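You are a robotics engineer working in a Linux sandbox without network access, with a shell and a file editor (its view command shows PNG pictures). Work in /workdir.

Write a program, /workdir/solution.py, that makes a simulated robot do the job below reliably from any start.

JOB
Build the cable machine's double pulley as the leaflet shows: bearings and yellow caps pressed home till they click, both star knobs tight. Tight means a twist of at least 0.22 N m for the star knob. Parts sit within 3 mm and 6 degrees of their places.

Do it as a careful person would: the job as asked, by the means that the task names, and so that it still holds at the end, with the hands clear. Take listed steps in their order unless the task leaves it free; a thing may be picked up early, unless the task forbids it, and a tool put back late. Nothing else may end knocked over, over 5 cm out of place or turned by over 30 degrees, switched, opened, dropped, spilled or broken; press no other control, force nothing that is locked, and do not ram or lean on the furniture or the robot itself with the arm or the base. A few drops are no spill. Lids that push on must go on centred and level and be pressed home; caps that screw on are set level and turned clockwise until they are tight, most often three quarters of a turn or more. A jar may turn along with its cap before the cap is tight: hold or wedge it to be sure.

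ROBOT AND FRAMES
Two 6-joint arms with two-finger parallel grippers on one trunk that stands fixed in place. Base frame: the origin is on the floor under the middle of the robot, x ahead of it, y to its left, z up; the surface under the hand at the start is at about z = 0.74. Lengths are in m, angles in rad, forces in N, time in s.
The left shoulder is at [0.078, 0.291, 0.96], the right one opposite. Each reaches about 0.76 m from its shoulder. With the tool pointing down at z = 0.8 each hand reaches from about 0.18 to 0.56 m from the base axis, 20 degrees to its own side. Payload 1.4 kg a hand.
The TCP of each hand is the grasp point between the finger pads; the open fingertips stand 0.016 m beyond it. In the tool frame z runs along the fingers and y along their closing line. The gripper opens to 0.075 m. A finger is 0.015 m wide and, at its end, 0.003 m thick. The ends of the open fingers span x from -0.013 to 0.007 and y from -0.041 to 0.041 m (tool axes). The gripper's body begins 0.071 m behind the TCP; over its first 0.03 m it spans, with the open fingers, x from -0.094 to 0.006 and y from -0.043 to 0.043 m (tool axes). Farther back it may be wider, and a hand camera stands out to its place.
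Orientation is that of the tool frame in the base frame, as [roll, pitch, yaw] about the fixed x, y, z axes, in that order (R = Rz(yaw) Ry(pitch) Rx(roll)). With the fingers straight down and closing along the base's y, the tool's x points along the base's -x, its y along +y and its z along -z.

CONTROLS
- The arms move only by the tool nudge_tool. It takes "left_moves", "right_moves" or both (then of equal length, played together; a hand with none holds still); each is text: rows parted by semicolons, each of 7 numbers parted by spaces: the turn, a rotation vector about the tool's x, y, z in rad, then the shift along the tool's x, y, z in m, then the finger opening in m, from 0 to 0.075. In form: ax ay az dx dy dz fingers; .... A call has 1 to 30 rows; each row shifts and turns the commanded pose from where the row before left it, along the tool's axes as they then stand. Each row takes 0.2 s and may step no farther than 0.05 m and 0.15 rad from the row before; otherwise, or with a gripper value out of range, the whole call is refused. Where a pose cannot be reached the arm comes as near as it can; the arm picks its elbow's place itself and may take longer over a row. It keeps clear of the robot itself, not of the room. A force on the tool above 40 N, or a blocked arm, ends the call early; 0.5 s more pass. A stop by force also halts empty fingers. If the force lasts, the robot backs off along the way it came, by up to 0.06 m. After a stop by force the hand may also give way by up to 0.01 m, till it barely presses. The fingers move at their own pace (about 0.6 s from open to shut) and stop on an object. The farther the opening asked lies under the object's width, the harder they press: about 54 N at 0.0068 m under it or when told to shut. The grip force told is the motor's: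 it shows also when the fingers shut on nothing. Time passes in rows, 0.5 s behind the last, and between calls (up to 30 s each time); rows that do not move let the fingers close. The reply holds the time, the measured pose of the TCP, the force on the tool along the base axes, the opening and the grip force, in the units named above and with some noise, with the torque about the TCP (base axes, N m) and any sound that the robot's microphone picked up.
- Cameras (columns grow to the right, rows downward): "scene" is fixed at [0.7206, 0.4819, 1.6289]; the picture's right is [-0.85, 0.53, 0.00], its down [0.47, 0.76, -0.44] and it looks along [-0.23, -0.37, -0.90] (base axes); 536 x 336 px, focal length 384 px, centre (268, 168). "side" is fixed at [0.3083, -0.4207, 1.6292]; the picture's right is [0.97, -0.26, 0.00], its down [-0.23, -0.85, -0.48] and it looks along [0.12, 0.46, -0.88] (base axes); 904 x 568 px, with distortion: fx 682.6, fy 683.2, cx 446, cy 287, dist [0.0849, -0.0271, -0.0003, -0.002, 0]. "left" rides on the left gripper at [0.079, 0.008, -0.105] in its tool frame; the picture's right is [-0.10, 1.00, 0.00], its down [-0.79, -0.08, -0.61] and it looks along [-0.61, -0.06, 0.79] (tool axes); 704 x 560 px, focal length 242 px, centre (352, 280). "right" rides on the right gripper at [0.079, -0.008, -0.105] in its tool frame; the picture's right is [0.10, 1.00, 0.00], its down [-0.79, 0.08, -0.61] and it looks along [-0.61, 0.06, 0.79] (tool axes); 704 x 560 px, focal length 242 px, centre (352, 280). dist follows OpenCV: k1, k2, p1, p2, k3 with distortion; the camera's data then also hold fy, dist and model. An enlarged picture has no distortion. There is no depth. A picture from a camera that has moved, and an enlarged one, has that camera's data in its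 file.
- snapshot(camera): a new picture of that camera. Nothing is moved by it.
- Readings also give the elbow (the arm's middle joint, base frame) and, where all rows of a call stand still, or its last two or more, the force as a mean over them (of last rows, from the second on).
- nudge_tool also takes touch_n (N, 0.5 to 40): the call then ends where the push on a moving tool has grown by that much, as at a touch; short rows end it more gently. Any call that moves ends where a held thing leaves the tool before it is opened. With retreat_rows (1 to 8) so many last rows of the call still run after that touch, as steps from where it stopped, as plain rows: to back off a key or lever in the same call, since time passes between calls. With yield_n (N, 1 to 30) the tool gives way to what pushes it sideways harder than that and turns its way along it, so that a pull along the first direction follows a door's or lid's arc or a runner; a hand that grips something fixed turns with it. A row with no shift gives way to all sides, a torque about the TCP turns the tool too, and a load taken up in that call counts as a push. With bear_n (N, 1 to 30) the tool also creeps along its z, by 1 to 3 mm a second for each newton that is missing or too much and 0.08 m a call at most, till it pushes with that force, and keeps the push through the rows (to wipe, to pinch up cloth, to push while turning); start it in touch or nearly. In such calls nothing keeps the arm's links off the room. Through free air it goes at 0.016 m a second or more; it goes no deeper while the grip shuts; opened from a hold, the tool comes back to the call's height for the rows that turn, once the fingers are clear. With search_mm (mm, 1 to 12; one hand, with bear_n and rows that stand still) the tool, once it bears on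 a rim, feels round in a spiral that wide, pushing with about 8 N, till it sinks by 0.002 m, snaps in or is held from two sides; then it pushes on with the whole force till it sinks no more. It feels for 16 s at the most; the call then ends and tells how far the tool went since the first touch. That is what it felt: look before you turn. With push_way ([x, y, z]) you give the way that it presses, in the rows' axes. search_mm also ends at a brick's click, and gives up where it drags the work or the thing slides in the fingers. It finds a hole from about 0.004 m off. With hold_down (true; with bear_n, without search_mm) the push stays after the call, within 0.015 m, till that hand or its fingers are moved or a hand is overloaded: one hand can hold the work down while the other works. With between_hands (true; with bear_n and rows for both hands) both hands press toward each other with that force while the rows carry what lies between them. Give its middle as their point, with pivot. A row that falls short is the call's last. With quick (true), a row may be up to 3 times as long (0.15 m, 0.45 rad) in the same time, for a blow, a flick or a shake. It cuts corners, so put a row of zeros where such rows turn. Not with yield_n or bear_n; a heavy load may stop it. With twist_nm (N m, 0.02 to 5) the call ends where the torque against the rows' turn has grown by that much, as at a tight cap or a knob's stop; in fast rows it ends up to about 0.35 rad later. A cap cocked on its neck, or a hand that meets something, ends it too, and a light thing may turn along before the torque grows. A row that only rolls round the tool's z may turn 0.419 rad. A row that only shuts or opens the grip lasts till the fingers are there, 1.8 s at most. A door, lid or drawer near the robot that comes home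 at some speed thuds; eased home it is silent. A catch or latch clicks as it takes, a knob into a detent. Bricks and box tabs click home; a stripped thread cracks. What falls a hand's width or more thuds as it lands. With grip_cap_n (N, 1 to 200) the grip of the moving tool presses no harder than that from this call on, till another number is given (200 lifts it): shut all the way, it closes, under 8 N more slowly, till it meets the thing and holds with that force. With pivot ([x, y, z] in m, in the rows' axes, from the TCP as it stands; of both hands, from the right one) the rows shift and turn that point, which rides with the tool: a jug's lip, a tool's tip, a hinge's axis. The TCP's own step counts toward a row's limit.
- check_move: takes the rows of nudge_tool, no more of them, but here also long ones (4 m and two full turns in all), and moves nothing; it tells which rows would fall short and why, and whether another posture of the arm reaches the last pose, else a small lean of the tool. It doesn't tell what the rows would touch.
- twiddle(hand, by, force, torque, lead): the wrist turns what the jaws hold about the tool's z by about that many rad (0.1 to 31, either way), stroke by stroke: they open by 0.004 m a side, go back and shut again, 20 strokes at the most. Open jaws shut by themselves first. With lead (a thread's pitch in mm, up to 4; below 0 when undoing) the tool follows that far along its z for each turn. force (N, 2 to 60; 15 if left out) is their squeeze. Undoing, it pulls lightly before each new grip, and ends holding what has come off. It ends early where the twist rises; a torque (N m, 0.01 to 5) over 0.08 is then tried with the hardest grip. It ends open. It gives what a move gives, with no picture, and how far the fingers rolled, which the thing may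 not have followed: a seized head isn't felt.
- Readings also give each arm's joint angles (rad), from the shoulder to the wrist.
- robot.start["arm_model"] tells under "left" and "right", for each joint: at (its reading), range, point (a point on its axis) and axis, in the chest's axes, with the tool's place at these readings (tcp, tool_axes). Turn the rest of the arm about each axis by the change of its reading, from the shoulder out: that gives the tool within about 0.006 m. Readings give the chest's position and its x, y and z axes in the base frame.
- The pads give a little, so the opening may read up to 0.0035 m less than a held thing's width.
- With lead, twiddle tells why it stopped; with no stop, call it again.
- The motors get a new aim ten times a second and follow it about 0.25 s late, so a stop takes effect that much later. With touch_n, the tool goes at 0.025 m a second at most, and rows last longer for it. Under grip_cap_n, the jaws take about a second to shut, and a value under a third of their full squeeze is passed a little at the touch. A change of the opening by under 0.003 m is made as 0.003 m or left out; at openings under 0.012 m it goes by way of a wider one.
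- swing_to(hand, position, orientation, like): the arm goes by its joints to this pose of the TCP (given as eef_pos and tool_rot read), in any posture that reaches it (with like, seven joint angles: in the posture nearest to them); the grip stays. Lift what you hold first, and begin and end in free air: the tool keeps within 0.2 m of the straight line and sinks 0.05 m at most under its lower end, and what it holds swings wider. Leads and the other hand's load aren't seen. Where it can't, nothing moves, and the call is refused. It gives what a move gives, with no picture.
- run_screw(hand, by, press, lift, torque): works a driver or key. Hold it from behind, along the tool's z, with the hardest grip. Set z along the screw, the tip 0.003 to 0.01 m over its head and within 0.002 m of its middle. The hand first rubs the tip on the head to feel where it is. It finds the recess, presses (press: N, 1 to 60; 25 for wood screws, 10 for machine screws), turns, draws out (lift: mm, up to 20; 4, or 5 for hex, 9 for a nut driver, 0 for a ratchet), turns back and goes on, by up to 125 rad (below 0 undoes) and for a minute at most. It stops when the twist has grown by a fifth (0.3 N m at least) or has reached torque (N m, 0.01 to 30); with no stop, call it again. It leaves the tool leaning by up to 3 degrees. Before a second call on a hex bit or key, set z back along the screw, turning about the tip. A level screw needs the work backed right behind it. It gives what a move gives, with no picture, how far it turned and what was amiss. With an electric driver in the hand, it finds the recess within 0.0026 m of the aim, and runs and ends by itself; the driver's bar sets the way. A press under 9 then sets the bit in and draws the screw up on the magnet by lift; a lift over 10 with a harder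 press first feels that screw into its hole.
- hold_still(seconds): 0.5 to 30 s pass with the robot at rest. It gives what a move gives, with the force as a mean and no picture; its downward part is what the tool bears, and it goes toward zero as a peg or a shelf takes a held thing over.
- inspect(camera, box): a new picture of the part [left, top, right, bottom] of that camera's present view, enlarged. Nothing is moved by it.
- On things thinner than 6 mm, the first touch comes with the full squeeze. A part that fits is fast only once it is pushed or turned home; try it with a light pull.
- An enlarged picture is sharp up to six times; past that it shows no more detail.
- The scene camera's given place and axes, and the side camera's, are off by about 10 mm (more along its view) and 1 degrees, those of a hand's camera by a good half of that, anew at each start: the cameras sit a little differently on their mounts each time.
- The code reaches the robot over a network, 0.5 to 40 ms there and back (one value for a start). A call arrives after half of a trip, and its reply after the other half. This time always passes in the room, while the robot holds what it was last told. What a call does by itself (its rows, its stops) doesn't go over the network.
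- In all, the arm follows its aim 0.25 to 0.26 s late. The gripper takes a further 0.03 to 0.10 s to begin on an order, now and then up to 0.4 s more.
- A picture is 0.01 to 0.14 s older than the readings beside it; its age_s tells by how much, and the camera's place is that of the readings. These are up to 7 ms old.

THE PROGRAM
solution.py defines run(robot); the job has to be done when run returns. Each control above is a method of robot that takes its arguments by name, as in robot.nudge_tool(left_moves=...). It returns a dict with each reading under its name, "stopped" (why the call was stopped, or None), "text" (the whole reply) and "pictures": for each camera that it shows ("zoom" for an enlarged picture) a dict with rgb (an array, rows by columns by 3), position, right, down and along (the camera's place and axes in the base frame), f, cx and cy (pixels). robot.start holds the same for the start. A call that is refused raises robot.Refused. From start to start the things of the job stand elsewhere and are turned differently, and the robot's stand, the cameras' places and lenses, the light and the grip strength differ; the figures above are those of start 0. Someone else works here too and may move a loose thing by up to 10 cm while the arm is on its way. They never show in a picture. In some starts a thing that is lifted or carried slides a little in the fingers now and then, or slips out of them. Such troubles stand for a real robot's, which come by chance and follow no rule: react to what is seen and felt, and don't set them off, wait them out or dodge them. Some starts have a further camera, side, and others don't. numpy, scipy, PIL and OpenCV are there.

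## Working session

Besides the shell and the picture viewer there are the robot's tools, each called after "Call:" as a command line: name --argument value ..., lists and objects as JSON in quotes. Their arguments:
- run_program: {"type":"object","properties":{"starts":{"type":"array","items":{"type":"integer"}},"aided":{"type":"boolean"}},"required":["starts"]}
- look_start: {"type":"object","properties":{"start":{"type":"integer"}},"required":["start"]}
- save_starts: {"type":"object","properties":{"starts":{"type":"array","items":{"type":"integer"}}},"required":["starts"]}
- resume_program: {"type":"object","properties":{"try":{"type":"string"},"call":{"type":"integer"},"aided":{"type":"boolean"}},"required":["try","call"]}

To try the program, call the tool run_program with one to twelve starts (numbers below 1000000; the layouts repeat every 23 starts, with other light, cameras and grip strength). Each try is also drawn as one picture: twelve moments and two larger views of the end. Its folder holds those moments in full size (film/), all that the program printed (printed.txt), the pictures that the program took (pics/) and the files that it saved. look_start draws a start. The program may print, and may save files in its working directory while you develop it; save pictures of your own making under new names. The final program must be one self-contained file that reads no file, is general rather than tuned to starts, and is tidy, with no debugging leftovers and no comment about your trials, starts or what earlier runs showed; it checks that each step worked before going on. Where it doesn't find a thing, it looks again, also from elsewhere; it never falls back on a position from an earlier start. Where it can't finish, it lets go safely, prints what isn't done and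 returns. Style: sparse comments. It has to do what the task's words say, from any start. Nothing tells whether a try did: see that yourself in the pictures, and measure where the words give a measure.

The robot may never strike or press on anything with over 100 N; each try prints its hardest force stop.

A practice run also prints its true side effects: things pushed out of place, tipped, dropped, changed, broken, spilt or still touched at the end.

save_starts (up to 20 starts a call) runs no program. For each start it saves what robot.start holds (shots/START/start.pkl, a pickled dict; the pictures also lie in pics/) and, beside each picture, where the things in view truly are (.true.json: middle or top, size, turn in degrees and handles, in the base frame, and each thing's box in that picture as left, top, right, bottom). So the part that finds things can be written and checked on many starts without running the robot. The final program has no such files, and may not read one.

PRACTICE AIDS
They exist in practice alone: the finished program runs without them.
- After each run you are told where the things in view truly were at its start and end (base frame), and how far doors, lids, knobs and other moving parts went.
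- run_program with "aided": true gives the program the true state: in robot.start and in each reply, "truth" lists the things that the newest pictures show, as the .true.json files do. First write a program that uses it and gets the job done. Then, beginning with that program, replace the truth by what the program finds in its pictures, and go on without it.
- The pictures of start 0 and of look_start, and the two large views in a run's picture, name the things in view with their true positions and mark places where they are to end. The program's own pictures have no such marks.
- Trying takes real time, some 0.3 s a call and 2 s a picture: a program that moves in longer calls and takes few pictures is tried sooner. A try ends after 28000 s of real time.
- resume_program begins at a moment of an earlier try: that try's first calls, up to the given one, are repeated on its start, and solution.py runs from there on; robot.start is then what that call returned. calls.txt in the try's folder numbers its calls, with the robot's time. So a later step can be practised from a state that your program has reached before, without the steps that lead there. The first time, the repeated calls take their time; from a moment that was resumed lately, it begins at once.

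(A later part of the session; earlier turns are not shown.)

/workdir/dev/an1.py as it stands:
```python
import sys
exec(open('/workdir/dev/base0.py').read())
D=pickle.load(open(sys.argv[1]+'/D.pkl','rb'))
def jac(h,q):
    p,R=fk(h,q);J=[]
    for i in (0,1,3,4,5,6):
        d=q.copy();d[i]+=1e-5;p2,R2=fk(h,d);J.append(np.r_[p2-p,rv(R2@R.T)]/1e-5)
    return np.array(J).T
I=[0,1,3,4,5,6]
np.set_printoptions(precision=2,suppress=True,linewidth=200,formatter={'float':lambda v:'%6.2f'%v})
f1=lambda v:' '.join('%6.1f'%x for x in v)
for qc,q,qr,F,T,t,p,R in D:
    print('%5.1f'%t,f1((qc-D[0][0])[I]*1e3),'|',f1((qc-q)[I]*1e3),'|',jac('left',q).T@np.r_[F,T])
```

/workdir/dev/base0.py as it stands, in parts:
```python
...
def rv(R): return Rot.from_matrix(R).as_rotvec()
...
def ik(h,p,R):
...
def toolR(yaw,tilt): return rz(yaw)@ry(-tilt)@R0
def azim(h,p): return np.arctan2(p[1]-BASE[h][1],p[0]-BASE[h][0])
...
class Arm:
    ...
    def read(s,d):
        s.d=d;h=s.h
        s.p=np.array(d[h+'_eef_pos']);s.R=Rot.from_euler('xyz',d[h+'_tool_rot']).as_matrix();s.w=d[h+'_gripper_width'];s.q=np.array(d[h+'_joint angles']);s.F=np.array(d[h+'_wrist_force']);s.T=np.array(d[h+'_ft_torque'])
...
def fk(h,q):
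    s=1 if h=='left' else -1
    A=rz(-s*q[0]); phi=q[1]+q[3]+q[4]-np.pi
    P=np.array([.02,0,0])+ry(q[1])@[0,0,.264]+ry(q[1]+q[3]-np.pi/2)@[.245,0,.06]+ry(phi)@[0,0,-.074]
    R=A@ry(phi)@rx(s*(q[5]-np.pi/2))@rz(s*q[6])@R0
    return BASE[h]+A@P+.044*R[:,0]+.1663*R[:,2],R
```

Call:
run_program --starts '[0,1]' --aided true

```text
start 0: the program ran to its end; ended at 57 s after 65 calls; force stops 0; side effects: none; picture: runs/005_start0/film.png
truly, at the start (base frame, m): axle plate middle [0.417, 0.072, 0.77], turned 5.0 degrees; axle spacer middle [0.66, 0.389, 0.744], turned 80.0 degrees; axle spacer middle [0.537, 0.415, 0.744], turned -82.0 degrees; cable sheave middle [0.378, 0.289, 0.749], turned 163.0 degrees; axle spacer middle [0.385, 0.161, 0.744], turned 104.0 degrees; axle spacer middle [0.57, 0.069, 0.744], turned 14.0 degrees; cable sheave middle [0.51, 0.176, 0.749], turned 15.0 degrees; guard sleeve middle [0.303, -0.021, 0.757], turned 18.0 degrees; guard sleeve middle [0.469, -0.016, 0.757], turned -133.0 degrees; guard sleeve middle [0.537, -0.251, 0.757], turned -175.0 degrees; cover plate middle [0.655, 0.116, 0.756], turned -94.0 degrees; ball bearing middle [0.623, 0.253, 0.744], turned -138.0 degrees; star knob middle [0.571, -0.136, 0.752], turned 52.0 degrees; ball bearing middle [0.565, 0.328, 0.744], turned 137.0 degrees; star knob middle [0.406, -0.257, 0.752], turned 115.0 degrees; post cap middle [0.614, -0.258, 0.747], turned -130.0 degrees
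truly, at the end (base frame, m): axle plate middle [0.417, 0.072, 0.77], turned 5.0 degrees; axle spacer middle [0.66, 0.389, 0.744], turned 80.0 degrees; axle spacer middle [0.537, 0.415, 0.744], turned -82.0 degrees; cable sheave middle [0.378, 0.289, 0.749], turned 163.0 degrees; axle spacer middle [0.385, 0.161, 0.744], turned 104.0 degrees; axle spacer middle [0.57, 0.069, 0.744], turned 14.0 degrees; cable sheave middle [0.51, 0.176, 0.749], turned 15.0 degrees; guard sleeve middle [0.303, -0.021, 0.757], turned 18.0 degrees; guard sleeve middle [0.469, -0.016, 0.757], turned -133.0 degrees; guard sleeve middle [0.537, -0.251, 0.757], turned -175.0 degrees; cover plate middle [0.655, 0.116, 0.756], turned -94.0 degrees; ball bearing middle [0.623, 0.253, 0.744], turned -138.0 degrees; star knob middle [0.571, -0.136, 0.752], turned 52.0 degrees; ball bearing middle [0.565, 0.328, 0.744], turned 137.0 degrees; star knob middle [0.406, -0.257, 0.752], turned 115.0 degrees; post cap middle [0.614, -0.258, 0.747], turned -130.0 degrees
(array([0.42, 0.2 , 0.9 ]), array([[-0.9443,  0.2676,  0.1914],
       [ 0.2623,  0.9635, -0.0532],
       [-0.1987,  0.    , -0.9801]])) [0.42 0.2  0.9 ] [[-0.9443  0.2676  0.1914]
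 [ 0.2623  0.9635 -0.0532]
 [-0.1987  0.     -0.9801]]
time: 1.0
left_eef_pos: [0.4049, 0.199, 0.9024]
left_tool_rot: [-3.122, 0.141, 2.929]
left_wrist_force: [2.1, -0.4, 1.7]
left_ft_torque: [-0.06, 0.11, 0.02]
left_gripper_width: 0.075
left_grasp_force: 0.0
left_joint angles: [0.272, 0.4, 0.0, 1.639, 0.962, 1.56, 0.058]
left_elbow: [0.1782, 0.267, 1.203]
right_eef_pos: [0.3112, -0.1172, 0.9577]
right_tool_rot: [3.121, 0.002, -3.13]
right_wrist_force: [-1.2, -0.2, 0.2]
right_ft_torque: [-0.01, -0.02, -0.03]
right_gripper_width: 0.075
right_grasp_force: 0.1
right_joint angles: [0.548, 0.279, 0.0, 1.595, 1.255, 1.553, 0.536]
right_elbow: [0.139, -0.2519, 1.2139]
chest position: [0.0001, -0.0, 0.96]
chest axes: [[1.0, 0.0, 0.0001], [0.0, 1.0, 0.0], [-0.0001, 0.0, 1.0]] [0.2709 0.4035 0.     1.6417 0.8964 1.5708 0.    ]
every row is in reach
left hand would fall short: row 1 (row 1: joint 4 at its end (1 is at the shoulder); short by 0.373 m and 0.0 rad; no clear posture reaches the last pose from here)

start 1: the program ran to its end; ended at 57 s after 65 calls; force stops 0; side effects: none; picture: runs/005_start1/film.png
truly, at the start (base frame, m): axle plate middle [0.305, 0.154, 0.77], turned 178.0 degrees; axle spacer middle [0.563, 0.169, 0.744], turned -130.0 degrees; axle spacer middle [0.496, 0.255, 0.744], turned 34.0 degrees; cable sheave middle [0.506, 0.431, 0.749], turned -72.0 degrees; axle spacer middle [0.355, 0.387, 0.744], turned 74.0 degrees; axle spacer middle [0.529, 0.318, 0.744], turned 135.0 degrees; cable sheave middle [0.509, 0.574, 0.749], turned -6.0 degrees; guard sleeve middle [0.631, -0.084, 0.757], turned -28.0 degrees; guard sleeve middle [0.544, 0.031, 0.757], turned 89.0 degrees; guard sleeve middle [0.361, -0.01,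 0.757], turned -132.0 degrees; cover plate middle [0.66, 0.109, 0.756], turned -89.0 degrees; ball bearing middle [0.48, 0.099, 0.744], turned 116.0 degrees; star knob middle [0.536, -0.292, 0.752], turned -17.0 degrees; ball bearing middle [0.571, 0.236, 0.744], turned 155.0 degrees; star knob middle [0.523, -0.052, 0.752], turned -84.0 degrees; post cap middle [0.565, -0.141, 0.747], turned -1.0 degrees
truly, at the end (base frame, m): axle plate middle [0.305, 0.154, 0.77], turned 178.0 degrees; axle spacer middle [0.563, 0.169, 0.744], turned -130.0 degrees; axle spacer middle [0.496, 0.255, 0.744], turned 34.0 degrees; cable sheave middle [0.506, 0.431, 0.749], turned -72.0 degrees; axle spacer middle [0.355, 0.387, 0.744], turned 74.0 degrees; axle spacer middle [0.529, 0.318, 0.744], turned 135.0 degrees; cable sheave middle [0.509, 0.574, 0.749], turned -6.0 degrees; guard sleeve middle [0.631, -0.084, 0.757], turned -28.0 degrees; guard sleeve middle [0.544, 0.031, 0.757], turned 89.0 degrees; guard sleeve middle [0.361, -0.01, 0.757], turned -132.0 degrees; cover plate middle [0.66, 0.109, 0.756], turned -89.0 degrees; ball bearing middle [0.48, 0.099, 0.744], turned 116.0 degrees; star knob middle [0.536, -0.292, 0.752], turned -17.0 degrees; ball bearing middle [0.571, 0.236, 0.744], turned 155.0 degrees; star knob middle [0.523, -0.052, 0.752], turned -84.0 degrees; post cap middle [0.565, -0.141, 0.747], turned -1.0 degrees
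(array([0.42, 0.2 , 0.9 ]), array([[-0.9443,  0.2676,  0.1914],
       [ 0.2623,  0.9635, -0.0532],
       [-0.1987,  0.    , -0.9801]])) [0.42 0.2  0.9 ] [[-0.9443  0.2676  0.1914]
 [ 0.2623  0.9635 -0.0532]
 [-0.1987  0.     -0.9801]]
time: 1.4
left_eef_pos: [0.4178, 0.1983, 0.9105]
left_tool_rot: [-3.138, 0.204, 2.828]
left_wrist_force: [0.1, -0.2, 1.2]
left_ft_torque: [-0.03, 0.04, -0.07]
left_gripper_width: 0.0751
left_grasp_force: 0.1
left_joint angles: [0.276, 0.384, 0.0, 1.627, 0.927, 1.56, -0.037]
left_elbow: [0.1749, 0.267, 1.205]
right_eef_pos: [0.315, -0.1049, 0.9584]
right_tool_rot: [3.121, 0.005, -3.124]
right_wrist_force: [0.0, -0.4, -0.4]
right_ft_torque: [-0.01, -0.01, 0.01]
right_gripper_width: 0.0751
right_grasp_force: 0.1
right_joint angles: [0.572, 0.316, 0.0, 1.545, 1.265, 1.555, 0.555]
right_elbow: [0.1459, -0.2453, 1.2111]
chest position: [0.0002, 0.0, 0.96]
chest axes: [[1.0, -0.0001, 0.0], [0.0001, 1.0, 0.0], [0.0, 0.0, 1.0]] [0.2709 0.4035 0.     1.6417 0.8964 1.5708 0.    ]
every row is in reach
left hand would fall short: row 1 (row 1: joint 4 at its end (1 is at the shoulder); short by 0.373 m and 0.0 rad; no clear posture reaches the last pose from here)
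```

```bash
cd /workdir/dev; python3 an1.py ../runs/005_start0; python3 an1.py ../runs/005_start1
```

```text
  1.9    0.0    0.0    0.0    0.0    0.0    0.0 |    0.5    4.2    3.1  -20.1   10.6  -15.6 | [  0.34   0.15   0.22   0.15  -0.19   0.06]
  2.7    5.0    5.0    5.0   15.0   10.0   10.0 |    3.9    8.2    9.1   -7.1   20.7   -5.2 | [ -0.12  -0.27  -0.11   0.10  -0.03   0.03]
  3.4   10.0   10.0   10.0   30.0   20.0   20.0 |    8.0   13.6   12.8    8.7   22.6    3.9 | [ -0.20  -0.16  -0.29  -0.17   0.02  -0.03]
  4.1   15.0   15.0   15.0   45.0   30.0   30.0 |   11.0   17.8   10.4   22.8   25.5   13.9 | [ -0.15  -0.68  -0.57  -0.13   0.00  -0.08]
  4.8   20.0   20.0   20.0   60.0   40.0   40.0 |    6.7   21.5   16.5   23.5   20.8   17.6 | [ -0.24  -0.74  -0.67  -0.20   0.08  -0.10]
  5.6   25.0   25.0   25.0   75.0   50.0   50.0 |   10.7   23.1   15.0   24.2   25.1   18.7 | [ -0.67  -0.71  -0.47   0.01   0.29  -0.19]
  6.3   30.0   30.0   30.0   90.0   60.0   60.0 |    8.8   25.6   11.7   24.1   21.5   16.7 | [  0.03  -0.56  -0.27   0.06  -0.06  -0.04]
  7.0   35.0   35.0   35.0  105.0   70.0   70.0 |    9.0   26.0   11.0   26.6   19.8   18.8 | [ -0.43  -0.45  -0.37  -0.10   0.16  -0.15]
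  7.8   40.0   40.0   40.0  120.0   80.0   80.0 |    6.8   25.3   11.9   25.0   20.1   13.5 | [ -0.40  -0.68  -0.47  -0.01   0.18  -0.12]
  8.5   35.0   35.0   35.0  105.0   70.0   70.0 |    3.2   20.2    7.0   10.1   10.2    4.9 | [ -0.17  -0.27  -0.04   0.14   0.04  -0.01]
  9.2   30.0   30.0   30.0   90.0   60.0   60.0 |    0.0   15.9    2.0   -3.7    0.1   -5.3 | [ -0.27   0.25   0.97   0.71   0.10  -0.04]
  9.9   25.0   25.0   25.0   75.0   50.0   50.0 |   -1.9   11.6   -4.1  -16.0   -7.0  -14.2 | [  0.06   0.15   0.75   0.63  -0.04   0.03]
 10.7   20.0   20.0   20.0   60.0   40.0   40.0 |   -6.7    5.3   -6.4  -25.0  -16.9  -17.0 | [ -0.06   0.04   0.47   0.48   0.02   0.06]
 11.4   15.0   15.0   15.0   45.0   30.0   30.0 |   -8.7    0.9  -11.7  -20.6  -22.9  -14.9 | [  0.40   0.23   0.49   0.33  -0.17   0.14]
 12.3   10.0   10.0   10.0   30.0   20.0   20.0 |   -6.5   -2.6  -17.6  -18.9  -17.0  -10.7 | [  0.16   0.58   1.15   0.74  -0.05   0.05]
 13.3    5.0    5.0    5.0   15.0   10.0   10.0 |   -6.9   -8.1  -18.7  -20.8  -17.3  -11.1 | [ -0.02   0.52   0.58   0.26   0.06   0.04]
 14.1    0.0    0.0    0.0    0.0    0.0    0.0 |  -10.3  -12.3  -21.0  -22.0  -22.7  -14.5 | [ -0.16   0.60   0.60   0.22   0.13   0.05]
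 14.8   -5.0   -5.0   -5.0  -15.0  -10.0  -10.0 |   -7.9  -19.1  -19.2  -24.8  -21.9  -18.1 | [  0.04   0.71   0.77   0.32   0.03   0.09]
 15.5  -10.0  -10.0  -10.0  -30.0  -20.0  -20.0 |  -10.1  -21.2  -26.6  -22.2  -23.1  -17.5 | [  0.11   1.06   0.95   0.27  -0.01   0.09]
 16.3  -15.0  -15.0  -15.0  -45.0  -30.0  -30.0 |   -8.6  -28.2  -20.7  -27.3  -18.8  -17.2 | [  0.68   0.60   0.18  -0.17  -0.26   0.16]
 17.0  -20.0  -20.0  -20.0  -60.0  -40.0  -40.0 |  -11.9  -31.6  -19.2  -27.5  -22.6  -18.8 | [  0.31   0.69   0.70   0.23  -0.11   0.11]
 17.7  -25.0  -25.0  -25.0  -75.0  -50.0  -50.0 |  -10.2  -31.0  -23.9  -20.7  -24.1  -17.6 | [  0.02   0.85   0.29  -0.19   0.04   0.07]
 18.4  -30.0  -30.0  -30.0  -90.0  -60.0  -60.0 |   -9.3  -34.6  -17.2  -28.4  -24.1  -19.2 | [  0.36   0.94   0.56   0.03  -0.09   0.09]
 19.2  -35.0  -35.0  -35.0 -105.0  -70.0  -70.0 |   -9.6  -33.1  -19.5  -27.2  -24.1  -23.1 | [  0.00   0.43   0.14  -0.07   0.04   0.07]
 19.9  -40.0  -40.0  -40.0 -120.0  -80.0  -80.0 |  -11.1  -32.4  -20.1  -24.4  -24.2  -16.9 | [  0.01   0.59   0.23  -0.07   0.05   0.09]
 20.6  -35.0  -35.0  -35.0 -105.0  -70.0  -70.0 |   -6.4  -26.3  -17.3   -6.4  -13.5   -5.3 | [  0.08   0.46  -0.00  -0.22   0.01   0.01]
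 21.3  -30.0  -30.0  -30.0  -90.0  -60.0  -60.0 |   -1.6  -22.6  -11.0    6.6   -3.4    5.5 | [  0.19   0.39   0.28   0.04  -0.04   0.03]
 22.1  -25.0  -25.0  -25.0  -75.0  -50.0  -50.0 |   -0.0  -17.6   -6.0   18.8    3.7   13.2 | [  0.13   0.43   0.10  -0.21  -0.07  -0.04]
 22.8  -20.0  -20.0  -20.0  -60.0  -40.0  -40.0 |    3.0  -12.5   -1.8   27.7   13.0   19.6 | [  0.28   0.12  -0.37  -0.48  -0.12  -0.03]
 23.5  -15.0  -15.0  -15.0  -45.0  -30.0  -30.0 |    7.3   -7.3    2.6   25.7   20.6   15.9 | [ -0.56   0.03  -0.30  -0.36   0.18  -0.14]
 24.2  -10.0  -10.0  -10.0  -30.0  -20.0  -20.0 |   10.0   -2.0    5.9   28.7   24.4   17.1 | [ -0.24  -0.66  -1.20  -0.76   0.05  -0.11]
 25.0   -5.0   -5.0   -5.0  -15.0  -10.0  -10.0 |   12.0    2.7   11.2   24.3   22.6   19.6 | [ -0.08  -0.50  -0.88  -0.58  -0.02  -0.04]
 25.7    0.0    0.0    0.0    0.0    0.0    0.0 |   11.2    6.9   10.2   28.5   22.9   17.3 | [ -0.23  -0.32  -0.58  -0.39   0.07  -0.08]
 27.2    0.0    0.0    0.0    0.0    0.0    0.0 |    8.0    6.2   10.9   26.7   17.1   14.2 | [  0.11  -0.53  -0.89  -0.57  -0.08  -0.10]
 28.8    0.0    0.0    0.0    0.0    0.0    0.0 |    8.0    6.2   10.9   26.7   17.1   14.2 | [ -0.37  -0.45  -0.84  -0.56   0.12  -0.11]
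 30.3    0.0    0.0    0.0    0.0    0.0    0.0 |    8.0    6.2   10.9   26.7   17.1   14.2 | [ -0.31  -0.93  -1.28  -0.69   0.09  -0.11]
 31.8    0.0    0.0    0.0    0.0    0.0    0.0 |    8.0    6.2   10.9   26.7   17.1   14.2 | [ -0.34  -0.97  -0.91  -0.28   0.10  -0.09]
 32.7   40.0   40.0   40.0  120.0   80.0   80.0 |    8.2   18.4   16.2   25.6   27.1   26.8 | [ -0.27  -0.24  -0.05   0.06   0.10  -0.11]
 33.5   40.0   40.0   40.0  120.0   80.0   80.0 |    7.7   19.6   14.8   19.0   19.1   19.3 | [ -0.23  -0.23  -0.44  -0.33   0.11  -0.08]
 34.2   40.0   40.0   40.0  120.0   80.0   80.0 |    7.7   19.6   14.8   19.0   19.1   19.3 | [  0.02  -0.66  -0.43   0.00  -0.06  -0.08]
 35.5  -40.0  -40.0  -40.0 -120.0  -80.0  -80.0 |   -7.4  -29.4  -19.0  -32.8  -31.8  -20.9 | [  0.17   0.77   0.56   0.12  -0.03   0.07]
 36.2  -40.0  -40.0  -40.0 -120.0  -80.0  -80.0 |   -7.4  -29.0  -18.6  -25.4  -23.1  -14.4 | [  0.13   0.58   0.68   0.34  -0.02   0.06]
 37.0  -40.0  -40.0  -40.0 -120.0  -80.0  -80.0 |   -7.4  -29.0  -18.6  -25.4  -23.1  -14.4 | [  0.10   1.02   1.09   0.46  -0.02   0.09]
 38.3   20.0   20.0   20.0   60.0   40.0   40.0 |    8.5   23.0    9.8   25.8   22.1   19.4 | [ -0.26  -0.26   0.08   0.21   0.06  -0.06]
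 39.0   20.0   20.0   20.0   60.0   40.0   40.0 |    8.7   21.9    7.6   22.0   16.5   14.6 | [ -0.39  -0.31   0.19   0.34   0.15  -0.13]
 39.7   20.0   20.0   20.0   60.0   40.0   40.0 |    8.7   21.9    7.6   22.0   16.5   14.6 | [ -0.26  -0.08   0.48   0.42   0.06  -0.11]
 40.7  -20.0  -20.0  -20.0  -60.0  -40.0  -40.0 |   -8.0  -17.6  -27.5  -28.0  -29.2  -21.9 | [  0.04   0.94   0.77   0.16   0.02   0.07]
 41.4  -20.0  -20.0  -20.0  -60.0  -40.0  -40.0 |   -7.5  -17.0  -27.0  -17.4  -21.2  -14.6 | [  0.47   0.49   0.46   0.17  -0.16   0.13]
 42.1  -20.0  -20.0  -20.0  -60.0  -40.0  -40.0 |   -7.5  -17.0  -27.0  -17.4  -21.2  -14.6 | [  0.32   0.98   0.93   0.32  -0.07   0.09]
 43.0    0.0    0.0    0.0    0.0    0.0    0.0 |    5.8    1.9   -7.8   27.8   14.0   15.1 | [ -0.15  -0.24  -0.13  -0.02   0.02  -0.07]
 43.7    0.0    0.0    0.0    0.0    0.0    0.0 |    5.8    3.8   -9.9   20.9   14.1   16.1 | [ -0.05   0.43   0.69   0.30   0.00  -0.02]
 44.4    0.0    0.0    0.0    0.0    0.0    0.0 |    5.8    1.6   -7.1   16.3   14.0   16.0 | [ -0.36   0.32   0.75   0.43   0.16  -0.14]
 46.1   40.0   40.0   40.0  120.0   80.0   80.0 |   10.3   21.1   16.8   21.9   25.7   20.0 | [ -0.26  -0.83  -0.50   0.07   0.09  -0.11]
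 46.9   40.0   40.0   40.0  120.0   80.0   80.0 |   10.5   22.1   12.3   21.0   21.8   17.1 | [ -0.18  -0.45  -0.27   0.01   0.06  -0.07]
 48.6  -40.0  -40.0  -40.0 -120.0  -80.0  -80.0 |   -8.7  -35.0  -15.1  -35.3  -30.5  -19.1 | [ -0.07   0.82   0.47   0.00   0.11   0.06]
 49.3  -40.0  -40.0  -40.0 -120.0  -80.0  -80.0 |   -7.5  -30.0  -17.9  -20.5  -19.1   -9.9 | [  0.29   0.56  -0.03  -0.31  -0.07   0.09]
 51.0   20.0   20.0   20.0   60.0   40.0   40.0 |   11.3   27.5    8.6   29.7   25.9   19.2 | [ -0.32  -0.46  -0.34  -0.07   0.11  -0.13]
 51.8   20.0   20.0   20.0   60.0   40.0   40.0 |   11.6   25.5   11.7   22.4   23.5   15.5 | [ -0.49  -0.35  -0.19  -0.01   0.19  -0.14]
 53.5  -20.0  -20.0  -20.0  -60.0  -40.0  -40.0 |   -8.1  -12.4  -20.3  -25.6  -24.2  -19.1 | [  0.62   0.45   0.64   0.36  -0.22   0.15]
 54.2  -20.0  -20.0  -20.0  -60.0  -40.0  -40.0 |   -7.7  -12.1  -20.7  -18.7  -20.3  -12.0 | [  0.06   0.56   0.78   0.43   0.00   0.09]
 55.9    0.0    0.0    0.0    0.0    0.0    0.0 |    5.5    8.4   -3.5   23.9   14.9   18.7 | [ -0.60   0.09   0.59   0.45   0.20  -0.10]
 56.7    0.0    0.0    0.0    0.0    0.0    0.0 |    5.5    7.7   -3.2   20.3   14.4   16.7 | [ -0.16   0.31   0.75   0.43   0.08  -0.07]
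  2.4    0.0    0.0    0.0    0.0    0.0    0.0 |   -5.6   19.4   14.8  -19.4   11.4   12.8 | [ -0.01  -0.60  -0.40   0.07  -0.01  -0.06]
  3.1    5.0    5.0    5.0   15.0   10.0   10.0 |   -1.7   22.3   16.1   -5.4   16.2   12.9 | [  0.40  -0.62  -0.43   0.01  -0.23   0.01]
  3.9   10.0   10.0   10.0   30.0   20.0   20.0 |   -0.1   25.8   10.9    9.3   15.7   16.7 | [  0.16  -0.65  -0.37   0.08  -0.10  -0.06]
  4.6   15.0   15.0   15.0   45.0   30.0   30.0 |    3.2   17.2   17.0   16.7   17.3   18.0 | [ -0.22  -0.72  -0.47  -0.01   0.09  -0.09]
  5.3   20.0   20.0   20.0   60.0   40.0   40.0 |    7.2   19.7   20.3   18.5   16.1   13.2 | [ -0.43  -0.34   0.19   0.36   0.19  -0.09]
  6.0   25.0   25.0   25.0   75.0   50.0   50.0 |    8.5   21.1   21.5   12.4   19.7   14.4 | [ -0.06  -0.50  -0.26   0.04   0.02  -0.09]
  6.8   30.0   30.0   30.0   90.0   60.0   60.0 |    3.9   16.8   21.2   15.0   15.5   12.7 | [ -0.34  -0.92  -0.82  -0.17   0.09  -0.07]
  7.5   35.0   35.0   35.0  105.0   70.0   70.0 |    7.1   22.2   14.5   19.5   18.8   13.9 | [  0.06  -0.76  -0.42   0.09  -0.05  -0.05]
  8.2   40.0   40.0   40.0  120.0   80.0   80.0 |    3.3   15.3   20.5   16.8   14.6    9.9 | [  0.15  -0.50  -0.43  -0.12  -0.13  -0.05]
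  9.0   35.0   35.0   35.0  105.0   70.0   70.0 |    1.3   10.8   14.2    1.6    4.7    0.9 | [  0.20  -0.50  -0.60  -0.22  -0.09   0.01]
  9.7   30.0   30.0   30.0   90.0   60.0   60.0 |   -2.2    7.0    8.2  -11.5   -4.5   -9.6 | [  0.26  -0.33  -0.50  -0.20  -0.09   0.05]
 10.4   25.0   25.0   25.0   75.0   50.0   50.0 |   -5.6    1.7    3.4  -21.2  -13.7  -17.0 | [  0.47   0.01   0.08   0.14  -0.25   0.11]
 11.1   20.0   20.0   20.0   60.0   40.0   40.0 |   -9.8   -4.4    0.6  -26.1  -16.4  -13.1 | [  0.06   0.26   0.19   0.05  -0.02   0.06]
 11.9   15.0   15.0   15.0   45.0   30.0   30.0 |   -9.4   -7.8   -7.2  -21.1  -19.5  -13.6 | [  0.19   0.60   0.81   0.39  -0.07   0.08]
 12.6   10.0   10.0   10.0   30.0   20.0   20.0 |   -8.6  -12.1  -11.8  -21.5  -20.3  -14.8 | [ -0.26   0.66   0.62   0.19   0.12   0.03]
 13.3    5.0    5.0    5.0   15.0   10.0   10.0 |   -8.5  -16.9  -14.0  -22.7  -18.7  -15.6 | [  0.36   0.73   0.80   0.29  -0.16   0.10]
 14.1    0.0    0.0    0.0    0.0    0.0    0.0 |   -6.8  -22.2  -17.5  -19.4  -17.2  -11.1 | [  0.11   0.27  -0.07  -0.20  -0.00   0.06]
 14.9   -5.0   -5.0   -5.0  -15.0  -10.0  -10.0 |   -8.5  -26.4  -14.8  -19.8  -18.2  -13.8 | [  0.35   0.66   0.34  -0.07  -0.12   0.10]
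 15.6  -10.0  -10.0  -10.0  -30.0  -20.0  -20.0 |   -8.9  -31.7  -18.9  -21.5  -16.7  -10.5 | [  0.36   0.88   0.64   0.07  -0.14   0.07]
 16.3  -15.0  -15.0  -15.0  -45.0  -30.0  -30.0 |   -8.8  -32.4  -21.9  -19.7  -22.0  -13.5 | [  0.13   0.90   0.64   0.08  -0.04   0.08]
 17.1  -20.0  -20.0  -20.0  -60.0  -40.0  -40.0 |   -5.5  -34.1  -20.7  -18.8  -15.6  -10.6 | [  0.29   0.34   0.05  -0.12  -0.11   0.10]
 17.9  -25.0  -25.0  -25.0  -75.0  -50.0  -50.0 |  -10.5  -34.7  -16.2  -22.0  -19.1  -17.9 | [  0.24   0.87   0.71   0.18  -0.06   0.05]
 18.6  -30.0  -30.0  -30.0  -90.0  -60.0  -60.0 |   -8.9  -36.6  -20.4  -20.8  -15.3  -13.1 | [  0.11   0.97   0.73   0.12   0.02   0.06]
 19.4  -35.0  -35.0  -35.0 -105.0  -70.0  -70.0 |   -7.4  -27.6  -25.1  -12.9  -15.0  -12.6 | [  0.33   0.91   0.72   0.17  -0.09   0.09]
 20.3  -40.0  -40.0  -40.0 -120.0  -80.0  -80.0 |   -9.6  -31.7  -22.4  -17.7  -14.4   -9.8 | [  0.02   0.85   0.50   0.01   0.03   0.05]
 21.0  -35.0  -35.0  -35.0 -105.0  -70.0  -70.0 |   -4.5  -27.4  -16.5    0.2   -4.8   -1.7 | [  0.48   0.43   0.38   0.12  -0.19   0.05]
 21.7  -30.0  -30.0  -30.0  -90.0  -60.0  -60.0 |   -0.5  -23.4  -10.5   13.5    2.7    7.4 | [  0.27   0.70   0.65   0.15  -0.11   0.03]
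 22.5  -25.0  -25.0  -25.0  -75.0  -50.0  -50.0 |    1.4  -18.2   -6.3   17.1   12.0   14.7 | [ -0.06   0.59   0.42  -0.00  -0.00  -0.07]
 23.2  -20.0  -20.0  -20.0  -60.0  -40.0  -40.0 |    4.7  -11.9   -3.7   24.0   18.1   14.7 | [ -0.46  -0.00  -0.49  -0.49   0.17  -0.12]
 23.9  -15.0  -15.0  -15.0  -45.0  -30.0  -30.0 |    5.5   -7.5    1.9   26.1   14.2   11.3 | [ -0.24  -0.29  -0.85  -0.65   0.12  -0.10]
 24.6  -10.0  -10.0  -10.0  -30.0  -20.0  -20.0 |    9.3   -3.9    8.3   23.5   18.7   11.7 | [ -0.48  -0.76  -1.28  -0.77   0.14  -0.06]
 25.4   -5.0   -5.0   -5.0  -15.0  -10.0  -10.0 |    7.0    0.4   10.8   23.3   18.7   12.8 | [ -0.75  -0.67  -1.15  -0.72   0.24  -0.11]
 26.1    0.0    0.0    0.0    0.0    0.0    0.0 |    8.5    6.1   12.7   20.1   14.7   12.8 | [ -0.35  -0.59  -0.91  -0.54   0.12  -0.11]
 27.6    0.0    0.0    0.0    0.0    0.0    0.0 |    9.5    6.6   12.5   16.8   14.4   11.9 | [ -0.39  -0.97  -1.30  -0.64   0.15  -0.09]
 29.2    0.0    0.0    0.0    0.0    0.0    0.0 |    9.5    6.6   12.5   16.8   14.4   11.9 | [ -0.24   0.02  -0.00  -0.05   0.04  -0.06]
 30.7    0.0    0.0    0.0    0.0    0.0    0.0 |    9.5    6.6   12.5   16.8   14.4   11.9 | [  0.16  -0.26  -0.35  -0.19  -0.09  -0.08]
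 32.2    0.0    0.0    0.0    0.0    0.0    0.0 |    9.5    6.6   12.5   16.8   14.4   11.9 | [ -0.21  -0.34  -0.67  -0.47   0.08  -0.10]
 33.1   40.0   40.0   40.0  120.0   80.0   80.0 |    3.9   23.2    7.4   27.1   23.8   18.5 | [ -0.06  -0.75  -0.22   0.28   0.03  -0.06]
 33.9   40.0   40.0   40.0  120.0   80.0   80.0 |    3.7   22.7    6.8   19.9   13.7    8.3 | [  0.03  -0.40  -0.28  -0.01  -0.06  -0.06]
 34.6   40.0   40.0   40.0  120.0   80.0   80.0 |    3.7   22.7    6.8   19.9   13.7    8.3 | [ -0.46  -0.37  -0.57  -0.34   0.21  -0.10]
 35.9  -40.0  -40.0  -40.0 -120.0  -80.0  -80.0 |   -8.7  -25.4  -30.9  -16.4  -27.1  -17.5 | [  0.21   1.06   0.94   0.27  -0.04   0.07]
 36.6  -40.0  -40.0  -40.0 -120.0  -80.0  -80.0 |   -8.5  -25.7  -30.3  -10.6  -16.7   -8.9 | [  0.24   0.46   0.38   0.10  -0.06   0.08]
 37.4  -40.0  -40.0  -40.0 -120.0  -80.0  -80.0 |   -8.5  -25.7  -30.3  -10.6  -16.7   -8.9 | [  0.05   0.70   0.55   0.15   0.07   0.06]
 38.5   20.0   20.0   20.0   60.0   40.0   40.0 |    7.2   14.6   10.9   33.3   23.9   24.0 | [ -0.33  -0.51  -0.27   0.02   0.15  -0.08]
 39.2   20.0   20.0   20.0   60.0   40.0   40.0 |    6.6   14.3    9.3   25.7   14.3   12.6 | [ -0.45  -0.56  -0.49  -0.13   0.14  -0.09]
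 40.0   20.0   20.0   20.0   60.0   40.0   40.0 |    6.6   14.3    9.3   25.7   14.3   12.6 | [ -0.37  -0.56  -0.51  -0.14   0.14  -0.05]
 40.9  -20.0  -20.0  -20.0  -60.0  -40.0  -40.0 |   -8.5  -23.2  -24.1  -26.0  -21.9  -20.4 | [ -0.01   0.67   0.48   0.04   0.02   0.05]
 41.6  -20.0  -20.0  -20.0  -60.0  -40.0  -40.0 |   -7.5  -23.4  -22.6  -19.5  -16.3  -14.6 | [  0.27   0.92   1.12   0.50  -0.08   0.10]
 42.3  -20.0  -20.0  -20.0  -60.0  -40.0  -40.0 |   -7.5  -23.4  -22.6  -19.5  -16.3  -14.6 | [  0.31   0.90   0.89   0.29  -0.07   0.08]
 43.1    0.0    0.0    0.0    0.0    0.0    0.0 |    5.9   -3.7   -4.2   23.6   16.1   16.2 | [ -0.50  -0.09   0.07   0.05   0.21  -0.09]
 43.8    0.0    0.0    0.0    0.0    0.0    0.0 |    5.9   -5.1   -2.0   17.9   13.2   12.2 | [ -0.07   0.37   0.23  -0.09  -0.04  -0.05]
 44.5    0.0    0.0    0.0    0.0    0.0    0.0 |    5.9   -5.1   -2.0   17.9   13.2   12.2 | [  0.04   0.35   0.31   0.02  -0.05  -0.04]
 46.3   40.0   40.0   40.0  120.0   80.0   80.0 |    9.4   28.6    8.9   16.6   18.7   14.0 | [ -0.44  -0.69  -0.31   0.15   0.19  -0.12]
 47.0   40.0   40.0   40.0  120.0   80.0   80.0 |    7.8   29.4    7.6   16.6   14.5   10.4 | [ -0.28  -0.55  -0.24   0.14   0.14  -0.14]
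 48.7  -40.0  -40.0  -40.0 -120.0  -80.0  -80.0 |  -10.0  -20.9  -32.9  -21.1  -22.7  -18.7 | [ -0.06   1.15   0.98   0.29   0.06   0.05]
 49.4  -40.0  -40.0  -40.0 -120.0  -80.0  -80.0 |  -10.9  -21.1  -32.8  -15.4  -18.0  -15.0 | [  0.02   0.41   0.26   0.05   0.07   0.06]
 51.2   20.0   20.0   20.0   60.0   40.0   40.0 |   10.4   20.6   17.6   15.4   19.2   19.3 | [ -0.42  -0.66  -0.70  -0.26   0.15  -0.13]
 51.9   20.0   20.0   20.0   60.0   40.0   40.0 |   10.8   20.3   18.3    8.9   15.6   14.7 | [  0.06  -0.53  -0.39  -0.04  -0.02  -0.06]
 53.7  -20.0  -20.0  -20.0  -60.0  -40.0  -40.0 |   -6.2  -16.9   -9.2  -30.5  -15.3  -11.5 | [  0.42   0.90   0.87   0.28  -0.14   0.10]
 54.5  -20.0  -20.0  -20.0  -60.0  -40.0  -40.0 |   -7.0  -16.0  -10.4  -24.2  -16.6   -9.3 | [  0.55   0.78   0.51   0.01  -0.20   0.13]
 56.2    0.0    0.0    0.0    0.0    0.0    0.0 |    7.1    0.9   13.0   18.9   17.4   16.3 | [  0.02  -0.24  -0.45  -0.30  -0.04  -0.04]
 56.9    0.0    0.0    0.0    0.0    0.0    0.0 |    7.2    2.5   10.0   18.3   16.8   13.5 | [ -0.32  -0.31  -0.66  -0.42   0.10  -0.09]
```

```bash
cd /workdir/dev; sed -i 's/^        print(s.h,.cmd/        if VERB: print(s.h,'"'"'cmd/; s/^LOG=\[\]/LOG=[];VERB=0/; s/^        print(.  snap/        if VERB: print('"'"'  snap/' base0.py; cat >> base0.py <<'E'
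def playq(s,qs,g=None,**kw):
    if g is not None: s.g=g
    rows=[]
    for q in qs:
        p,R=fk(s.h,q)
        n=int(max(1,np.ceil(np.linalg.norm(p-s.cp)/.045),np.ceil(np.linalg.norm(rv(s.cR.T@R))/.14)))
        w=rv(s.cR.T@R)/n;dp=(p-s.cp)/n
        for i in range(n):
            rows.append([*w,*(s.cR.T@dp),s.g]);s.cR=s.cR@Rot.from_rotvec(w).as_matrix();s.cp=s.cp+dp
    for i in range(0,len(rows),30):
        d=s.r.nudge_tool(**{s.h+'_moves':'; '.join(' '.join('%.7f'%v for v in r) for r in rows[i:i+30])},**kw)
    s.read(d);s.qc=np.array(qs[-1]);s.qm=ik(s.h,s.p,s.R)
    if s.qm is None: s.qm=s.q
    return d
Arm.playq=playq
def swing(s,p,R):
    d=s.r.swing_to(hand=s.h,position=[float(v) for v in p],orientation=list(Rot.from_matrix(R).as_euler('xyz')));s.read(d);s.cp=np.array(p,float);s.cR=R;s.qc=ik(s.h,s.cp,R);s.qm=ik(s.h,s.p,s.R)
Arm.swing=swing
BAND=np.array([8,24,0,17,21,18,14])*1e-3
def goc(s,p,R,g=None,it=1):
    qt=ik(s.h,np.array(p,float),R)
    for k in range(it):
        sg=np.clip((qt-s.qm)/.004,-1,1)
        s.playq([qt+BAND*sg]*2+[qt],g)
Arm.goc=goc
E
cat base0.py > ../solution.py; cat >> ../solution.py <<'E'
def run(robot):
    t00=time.time()
    L=Arm(robot,'left')
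    D=[]
    p=np.array([.42,.2,.86]);R=toolR(azim('left',p),0.3)
    L.swing(p,R);L.playq([L.qm])
    rng=np.random.default_rng(1)
    q0=L.qm.copy()
    for mode in ('wrist','all'):
      for n in (1,2,3):
        for k in range(22):
            q=L.qm.copy()
            sg=np.where(np.abs(q-q0)>.02,-np.sign(q-q0),rng.choice([-1,1],7))
            A=sg*(BAND+rng.uniform(-.004,{1:.03,2:.016,3:.014}[n],7));A[2]=0
            if mode=='wrist': A[:4]=0
            L.playq([q+A]*n+[q])
            D.append((mode,n,A,L.qm-q))
    pickle.dump(D,open('D.pkl','wb'))
    print(t00,time.time())
E
```

```text
(no output)
```

Call:
run_program --starts '[0,1,2]' --aided true

```text
start 0: the program ran to its end; ended at 152 s after 134 calls; force stops 0; side effects: none; picture: runs/006_start0/film.png
truly, at the start (base frame, m): axle plate middle [0.417, 0.072, 0.77], turned 5.0 degrees; axle spacer middle [0.66, 0.389, 0.744], turned 80.0 degrees; axle spacer middle [0.537, 0.415, 0.744], turned -82.0 degrees; cable sheave middle [0.378, 0.289, 0.749], turned 163.0 degrees; axle spacer middle [0.385, 0.161, 0.744], turned 104.0 degrees; axle spacer middle [0.57, 0.069, 0.744], turned 14.0 degrees; cable sheave middle [0.51, 0.176, 0.749], turned 15.0 degrees; guard sleeve middle [0.303, -0.021, 0.757], turned 18.0 degrees; guard sleeve middle [0.469, -0.016, 0.757], turned -133.0 degrees; guard sleeve middle [0.537, -0.251, 0.757], turned -175.0 degrees; cover plate middle [0.655, 0.116, 0.756], turned -94.0 degrees; ball bearing middle [0.623, 0.253, 0.744], turned -138.0 degrees; star knob middle [0.571, -0.136, 0.752], turned 52.0 degrees; ball bearing middle [0.565, 0.328, 0.744], turned 137.0 degrees; star knob middle [0.406, -0.257, 0.752], turned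 115.0 degrees; post cap middle [0.614, -0.258, 0.747], turned -130.0 degrees
truly, at the end (base frame, m): axle plate middle [0.417, 0.072, 0.77], turned 5.0 degrees; axle spacer middle [0.66, 0.389, 0.744], turned 80.0 degrees; axle spacer middle [0.537, 0.415, 0.744], turned -82.0 degrees; cable sheave middle [0.378, 0.289, 0.749], turned 163.0 degrees; axle spacer middle [0.385, 0.161, 0.744], turned 104.0 degrees; axle spacer middle [0.57, 0.069, 0.744], turned 14.0 degrees; cable sheave middle [0.51, 0.176, 0.749], turned 15.0 degrees; guard sleeve middle [0.303, -0.021, 0.757], turned 18.0 degrees; guard sleeve middle [0.469, -0.016, 0.757], turned -133.0 degrees; guard sleeve middle [0.537, -0.251, 0.757], turned -175.0 degrees; cover plate middle [0.655, 0.116, 0.756], turned -94.0 degrees; ball bearing middle [0.623, 0.253, 0.744], turned -138.0 degrees; star knob middle [0.571, -0.136, 0.752], turned 52.0 degrees; ball bearing middle [0.565, 0.328, 0.744], turned 137.0 degrees; star knob middle [0.406, -0.257, 0.752], turned 115.0 degrees; post cap middle [0.614, -0.258, 0.747], turned -130.0 degrees
1798947111.93822 1798947216.022

start 1: the program ran to its end; ended at 152 s after 134 calls; force stops 0; side effects: none; picture: runs/006_start1/film.png
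truly, at the start (base frame, m): axle plate middle [0.305, 0.154, 0.77], turned 178.0 degrees; axle spacer middle [0.563, 0.169, 0.744], turned -130.0 degrees; axle spacer middle [0.496, 0.255, 0.744], turned 34.0 degrees; cable sheave middle [0.506, 0.431, 0.749], turned -72.0 degrees; axle spacer middle [0.355, 0.387, 0.744], turned 74.0 degrees; axle spacer middle [0.529, 0.318, 0.744], turned 135.0 degrees; cable sheave middle [0.509, 0.574, 0.749], turned -6.0 degrees; guard sleeve middle [0.631, -0.084, 0.757], turned -28.0 degrees; guard sleeve middle [0.544, 0.031, 0.757], turned 89.0 degrees; guard sleeve middle [0.361, -0.01, 0.757], turned -132.0 degrees; cover plate middle [0.66, 0.109, 0.756], turned -89.0 degrees; ball bearing middle [0.48, 0.099, 0.744], turned 116.0 degrees; star knob middle [0.536, -0.292, 0.752], turned -17.0 degrees; ball bearing middle [0.571, 0.236, 0.744], turned 155.0 degrees; star knob middle [0.523, -0.052, 0.752], turned -84.0 degrees; post cap middle [0.565, -0.141, 0.747], turned -1.0 degrees
truly, at the end (base frame, m): axle plate middle [0.305, 0.154, 0.77], turned 178.0 degrees; axle spacer middle [0.563, 0.169, 0.744], turned -130.0 degrees; axle spacer middle [0.496, 0.255, 0.744], turned 34.0 degrees; cable sheave middle [0.506, 0.431, 0.749], turned -72.0 degrees; axle spacer middle [0.355, 0.387, 0.744], turned 74.0 degrees; axle spacer middle [0.529, 0.318, 0.744], turned 135.0 degrees; cable sheave middle [0.509, 0.574, 0.749], turned -6.0 degrees; guard sleeve middle [0.631, -0.084, 0.757], turned -28.0 degrees; guard sleeve middle [0.544, 0.031, 0.757], turned 89.0 degrees; guard sleeve middle [0.361, -0.01, 0.757], turned -132.0 degrees; cover plate middle [0.66, 0.109, 0.756], turned -89.0 degrees; ball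 bearing middle [0.48, 0.099, 0.744], turned 116.0 degrees; star knob middle [0.536, -0.292, 0.752], turned -17.0 degrees; ball bearing middle [0.571, 0.236, 0.744], turned 155.0 degrees; star knob middle [0.523, -0.052, 0.752], turned -84.0 degrees; post cap middle [0.565, -0.141, 0.747], turned -1.0 degrees
1798947111.725939 1798947214.7867572

start 2: the program ran to its end; ended at 152 s after 134 calls; force stops 0; side effects: none; picture: runs/006_start2/film.png
truly, at the start (base frame, m): axle plate middle [0.486, 0.064, 0.77], turned -86.0 degrees; axle spacer middle [0.567, 0.224, 0.744], turned -60.0 degrees; axle spacer middle [0.364, 0.057, 0.744], turned 26.0 degrees; cable sheave middle [0.563, 0.31, 0.749], turned 54.0 degrees; axle spacer middle [0.276, 0.228, 0.744], turned 97.0 degrees; axle spacer middle [0.49, 0.188, 0.744], turned 20.0 degrees; cable sheave middle [0.54, 0.462, 0.749], turned -61.0 degrees; guard sleeve middle [0.573, -0.107, 0.757], turned -168.0 degrees; guard sleeve middle [0.381, -0.185, 0.757], turned 97.0 degrees; guard sleeve middle [0.622, -0.207, 0.757], turned 51.0 degrees; cover plate middle [0.646, 0.083, 0.756], turned -92.0 degrees; ball bearing middle [0.379, 0.138, 0.744], turned 17.0 degrees; star knob middle [0.349, -0.009, 0.752], turned -15.0 degrees; ball bearing middle [0.648, 0.268, 0.744], turned 4.0 degrees; star knob middle [0.645, -0.275, 0.752], turned -174.0 degrees; post cap middle [0.671, -0.151, 0.747], turned -162.0 degrees
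truly, at the end (base frame, m): axle plate middle [0.486, 0.064, 0.77], turned -86.0 degrees; axle spacer middle [0.567, 0.224, 0.744], turned -60.0 degrees; axle spacer middle [0.364, 0.057, 0.744], turned 26.0 degrees; cable sheave middle [0.563, 0.31, 0.749], turned 54.0 degrees; axle spacer middle [0.276, 0.228, 0.744], turned 97.0 degrees; axle spacer middle [0.49, 0.188, 0.744], turned 20.0 degrees; cable sheave middle [0.54, 0.462, 0.749], turned -61.0 degrees; guard sleeve middle [0.573, -0.107, 0.757], turned -168.0 degrees; guard sleeve middle [0.381, -0.185, 0.757], turned 97.0 degrees; guard sleeve middle [0.622, -0.207, 0.757], turned 51.0 degrees; cover plate middle [0.646, 0.083, 0.756], turned -92.0 degrees; ball bearing middle [0.379, 0.138, 0.744], turned 17.0 degrees; star knob middle [0.349, -0.009, 0.752], turned -15.0 degrees; ball bearing middle [0.648, 0.268, 0.744], turned 4.0 degrees; star knob middle [0.645, -0.275, 0.752], turned -174.0 degrees; post cap middle [0.671, -0.151, 0.747], turned -162.0 degrees
1798947111.2327704 1798947213.0457137
```

```bash
cd /workdir/dev; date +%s; python3 -c "import matplotlib; print(matplotlib.__version__)"; cat > plot.py <<'E'
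import cv2,numpy as np
COL=[(200,0,0),(0,150,0),(0,0,220),(0,150,200),(160,0,160),(100,100,0),(0,0,0)]
def panel(series,title='',w=300,h=240,xl=None,yl=None,line=False):
    im=np.full((h,w,3),255,np.uint8)
    X=np.concatenate([np.ravel(s[0]) for s in series]);Y=np.concatenate([np.ravel(s[1]) for s in series])
    xl=xl or (X.min(),X.max()+1e-9);yl=yl or (Y.min(),Y.max()+1e-9)
    f=lambda x,y:(int(30+(x-xl[0])/(xl[1]-xl[0])*(w-40)),int(h-18-(y-yl[0])/(yl[1]-yl[0])*(h-36)))
    def ticks(l):
        st=10**np.floor(np.log10((l[1]-l[0])/2));st*=1 if (l[1]-l[0])/st<8 else 2
        return np.arange(np.ceil(l[0]/st),np.floor(l[1]/st)+1)*st
    for t in ticks(xl): cv2.line(im,f(t,yl[0]),f(t,yl[1]),(225,)*3);cv2.putText(im,'%g'%round(t,6),(f(t,0)[0]-8,h-4),0,.32,(0,0,0))
    for t in ticks(yl): cv2.line(im,f(xl[0],t),f(xl[1],t),(225,)*3);cv2.putText(im,'%g'%round(t,6),(0,f(0,t)[1]+3),0,.32,(0,0,0))
    for i,s in enumerate(series):
        P=[f(x,y) for x,y in zip(np.ravel(s[0]),np.ravel(s[1]))]
        for q in P: cv2.circle(im,q,2,COL[i%7],-1)
        if line: cv2.polylines(im,[np.array(P)],False,COL[i%7])
    cv2.putText(im,title,(34,12),0,.4,(0,0,0));return im
def save(ps,cols,name='m'):
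    ps=list(ps)
    while len(ps)%cols: ps.append(np.full_like(ps[0],255))
    cv2.imwrite(f'/workdir/pics/{name}.png',np.vstack([np.hstack(ps[i:i+cols]) for i in range(0,len(ps),cols)]))
E
cat > an2.py <<'E'
from plot import *;import pickle
Ds=[pickle.load(open(f'../runs/006_start{s}/D.pkl','rb')) for s in range(3)]
ps=[]
for n in (1,2,3):
  for j in (0,1,3,4,5,6):
    ps.append(panel([([d[2][j]*1e3 for d in D if d[1]==n],[d[3][j]*1e3 for d in D if d[1]==n]) for D in Ds],f'n={n} j{j}',xl=(-55,55),yl=(-20,20)))
save(ps,6)
E
python3 an2.py
```

```text
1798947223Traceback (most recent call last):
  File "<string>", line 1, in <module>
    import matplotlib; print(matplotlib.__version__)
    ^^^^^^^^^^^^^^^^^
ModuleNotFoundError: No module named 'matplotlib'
```

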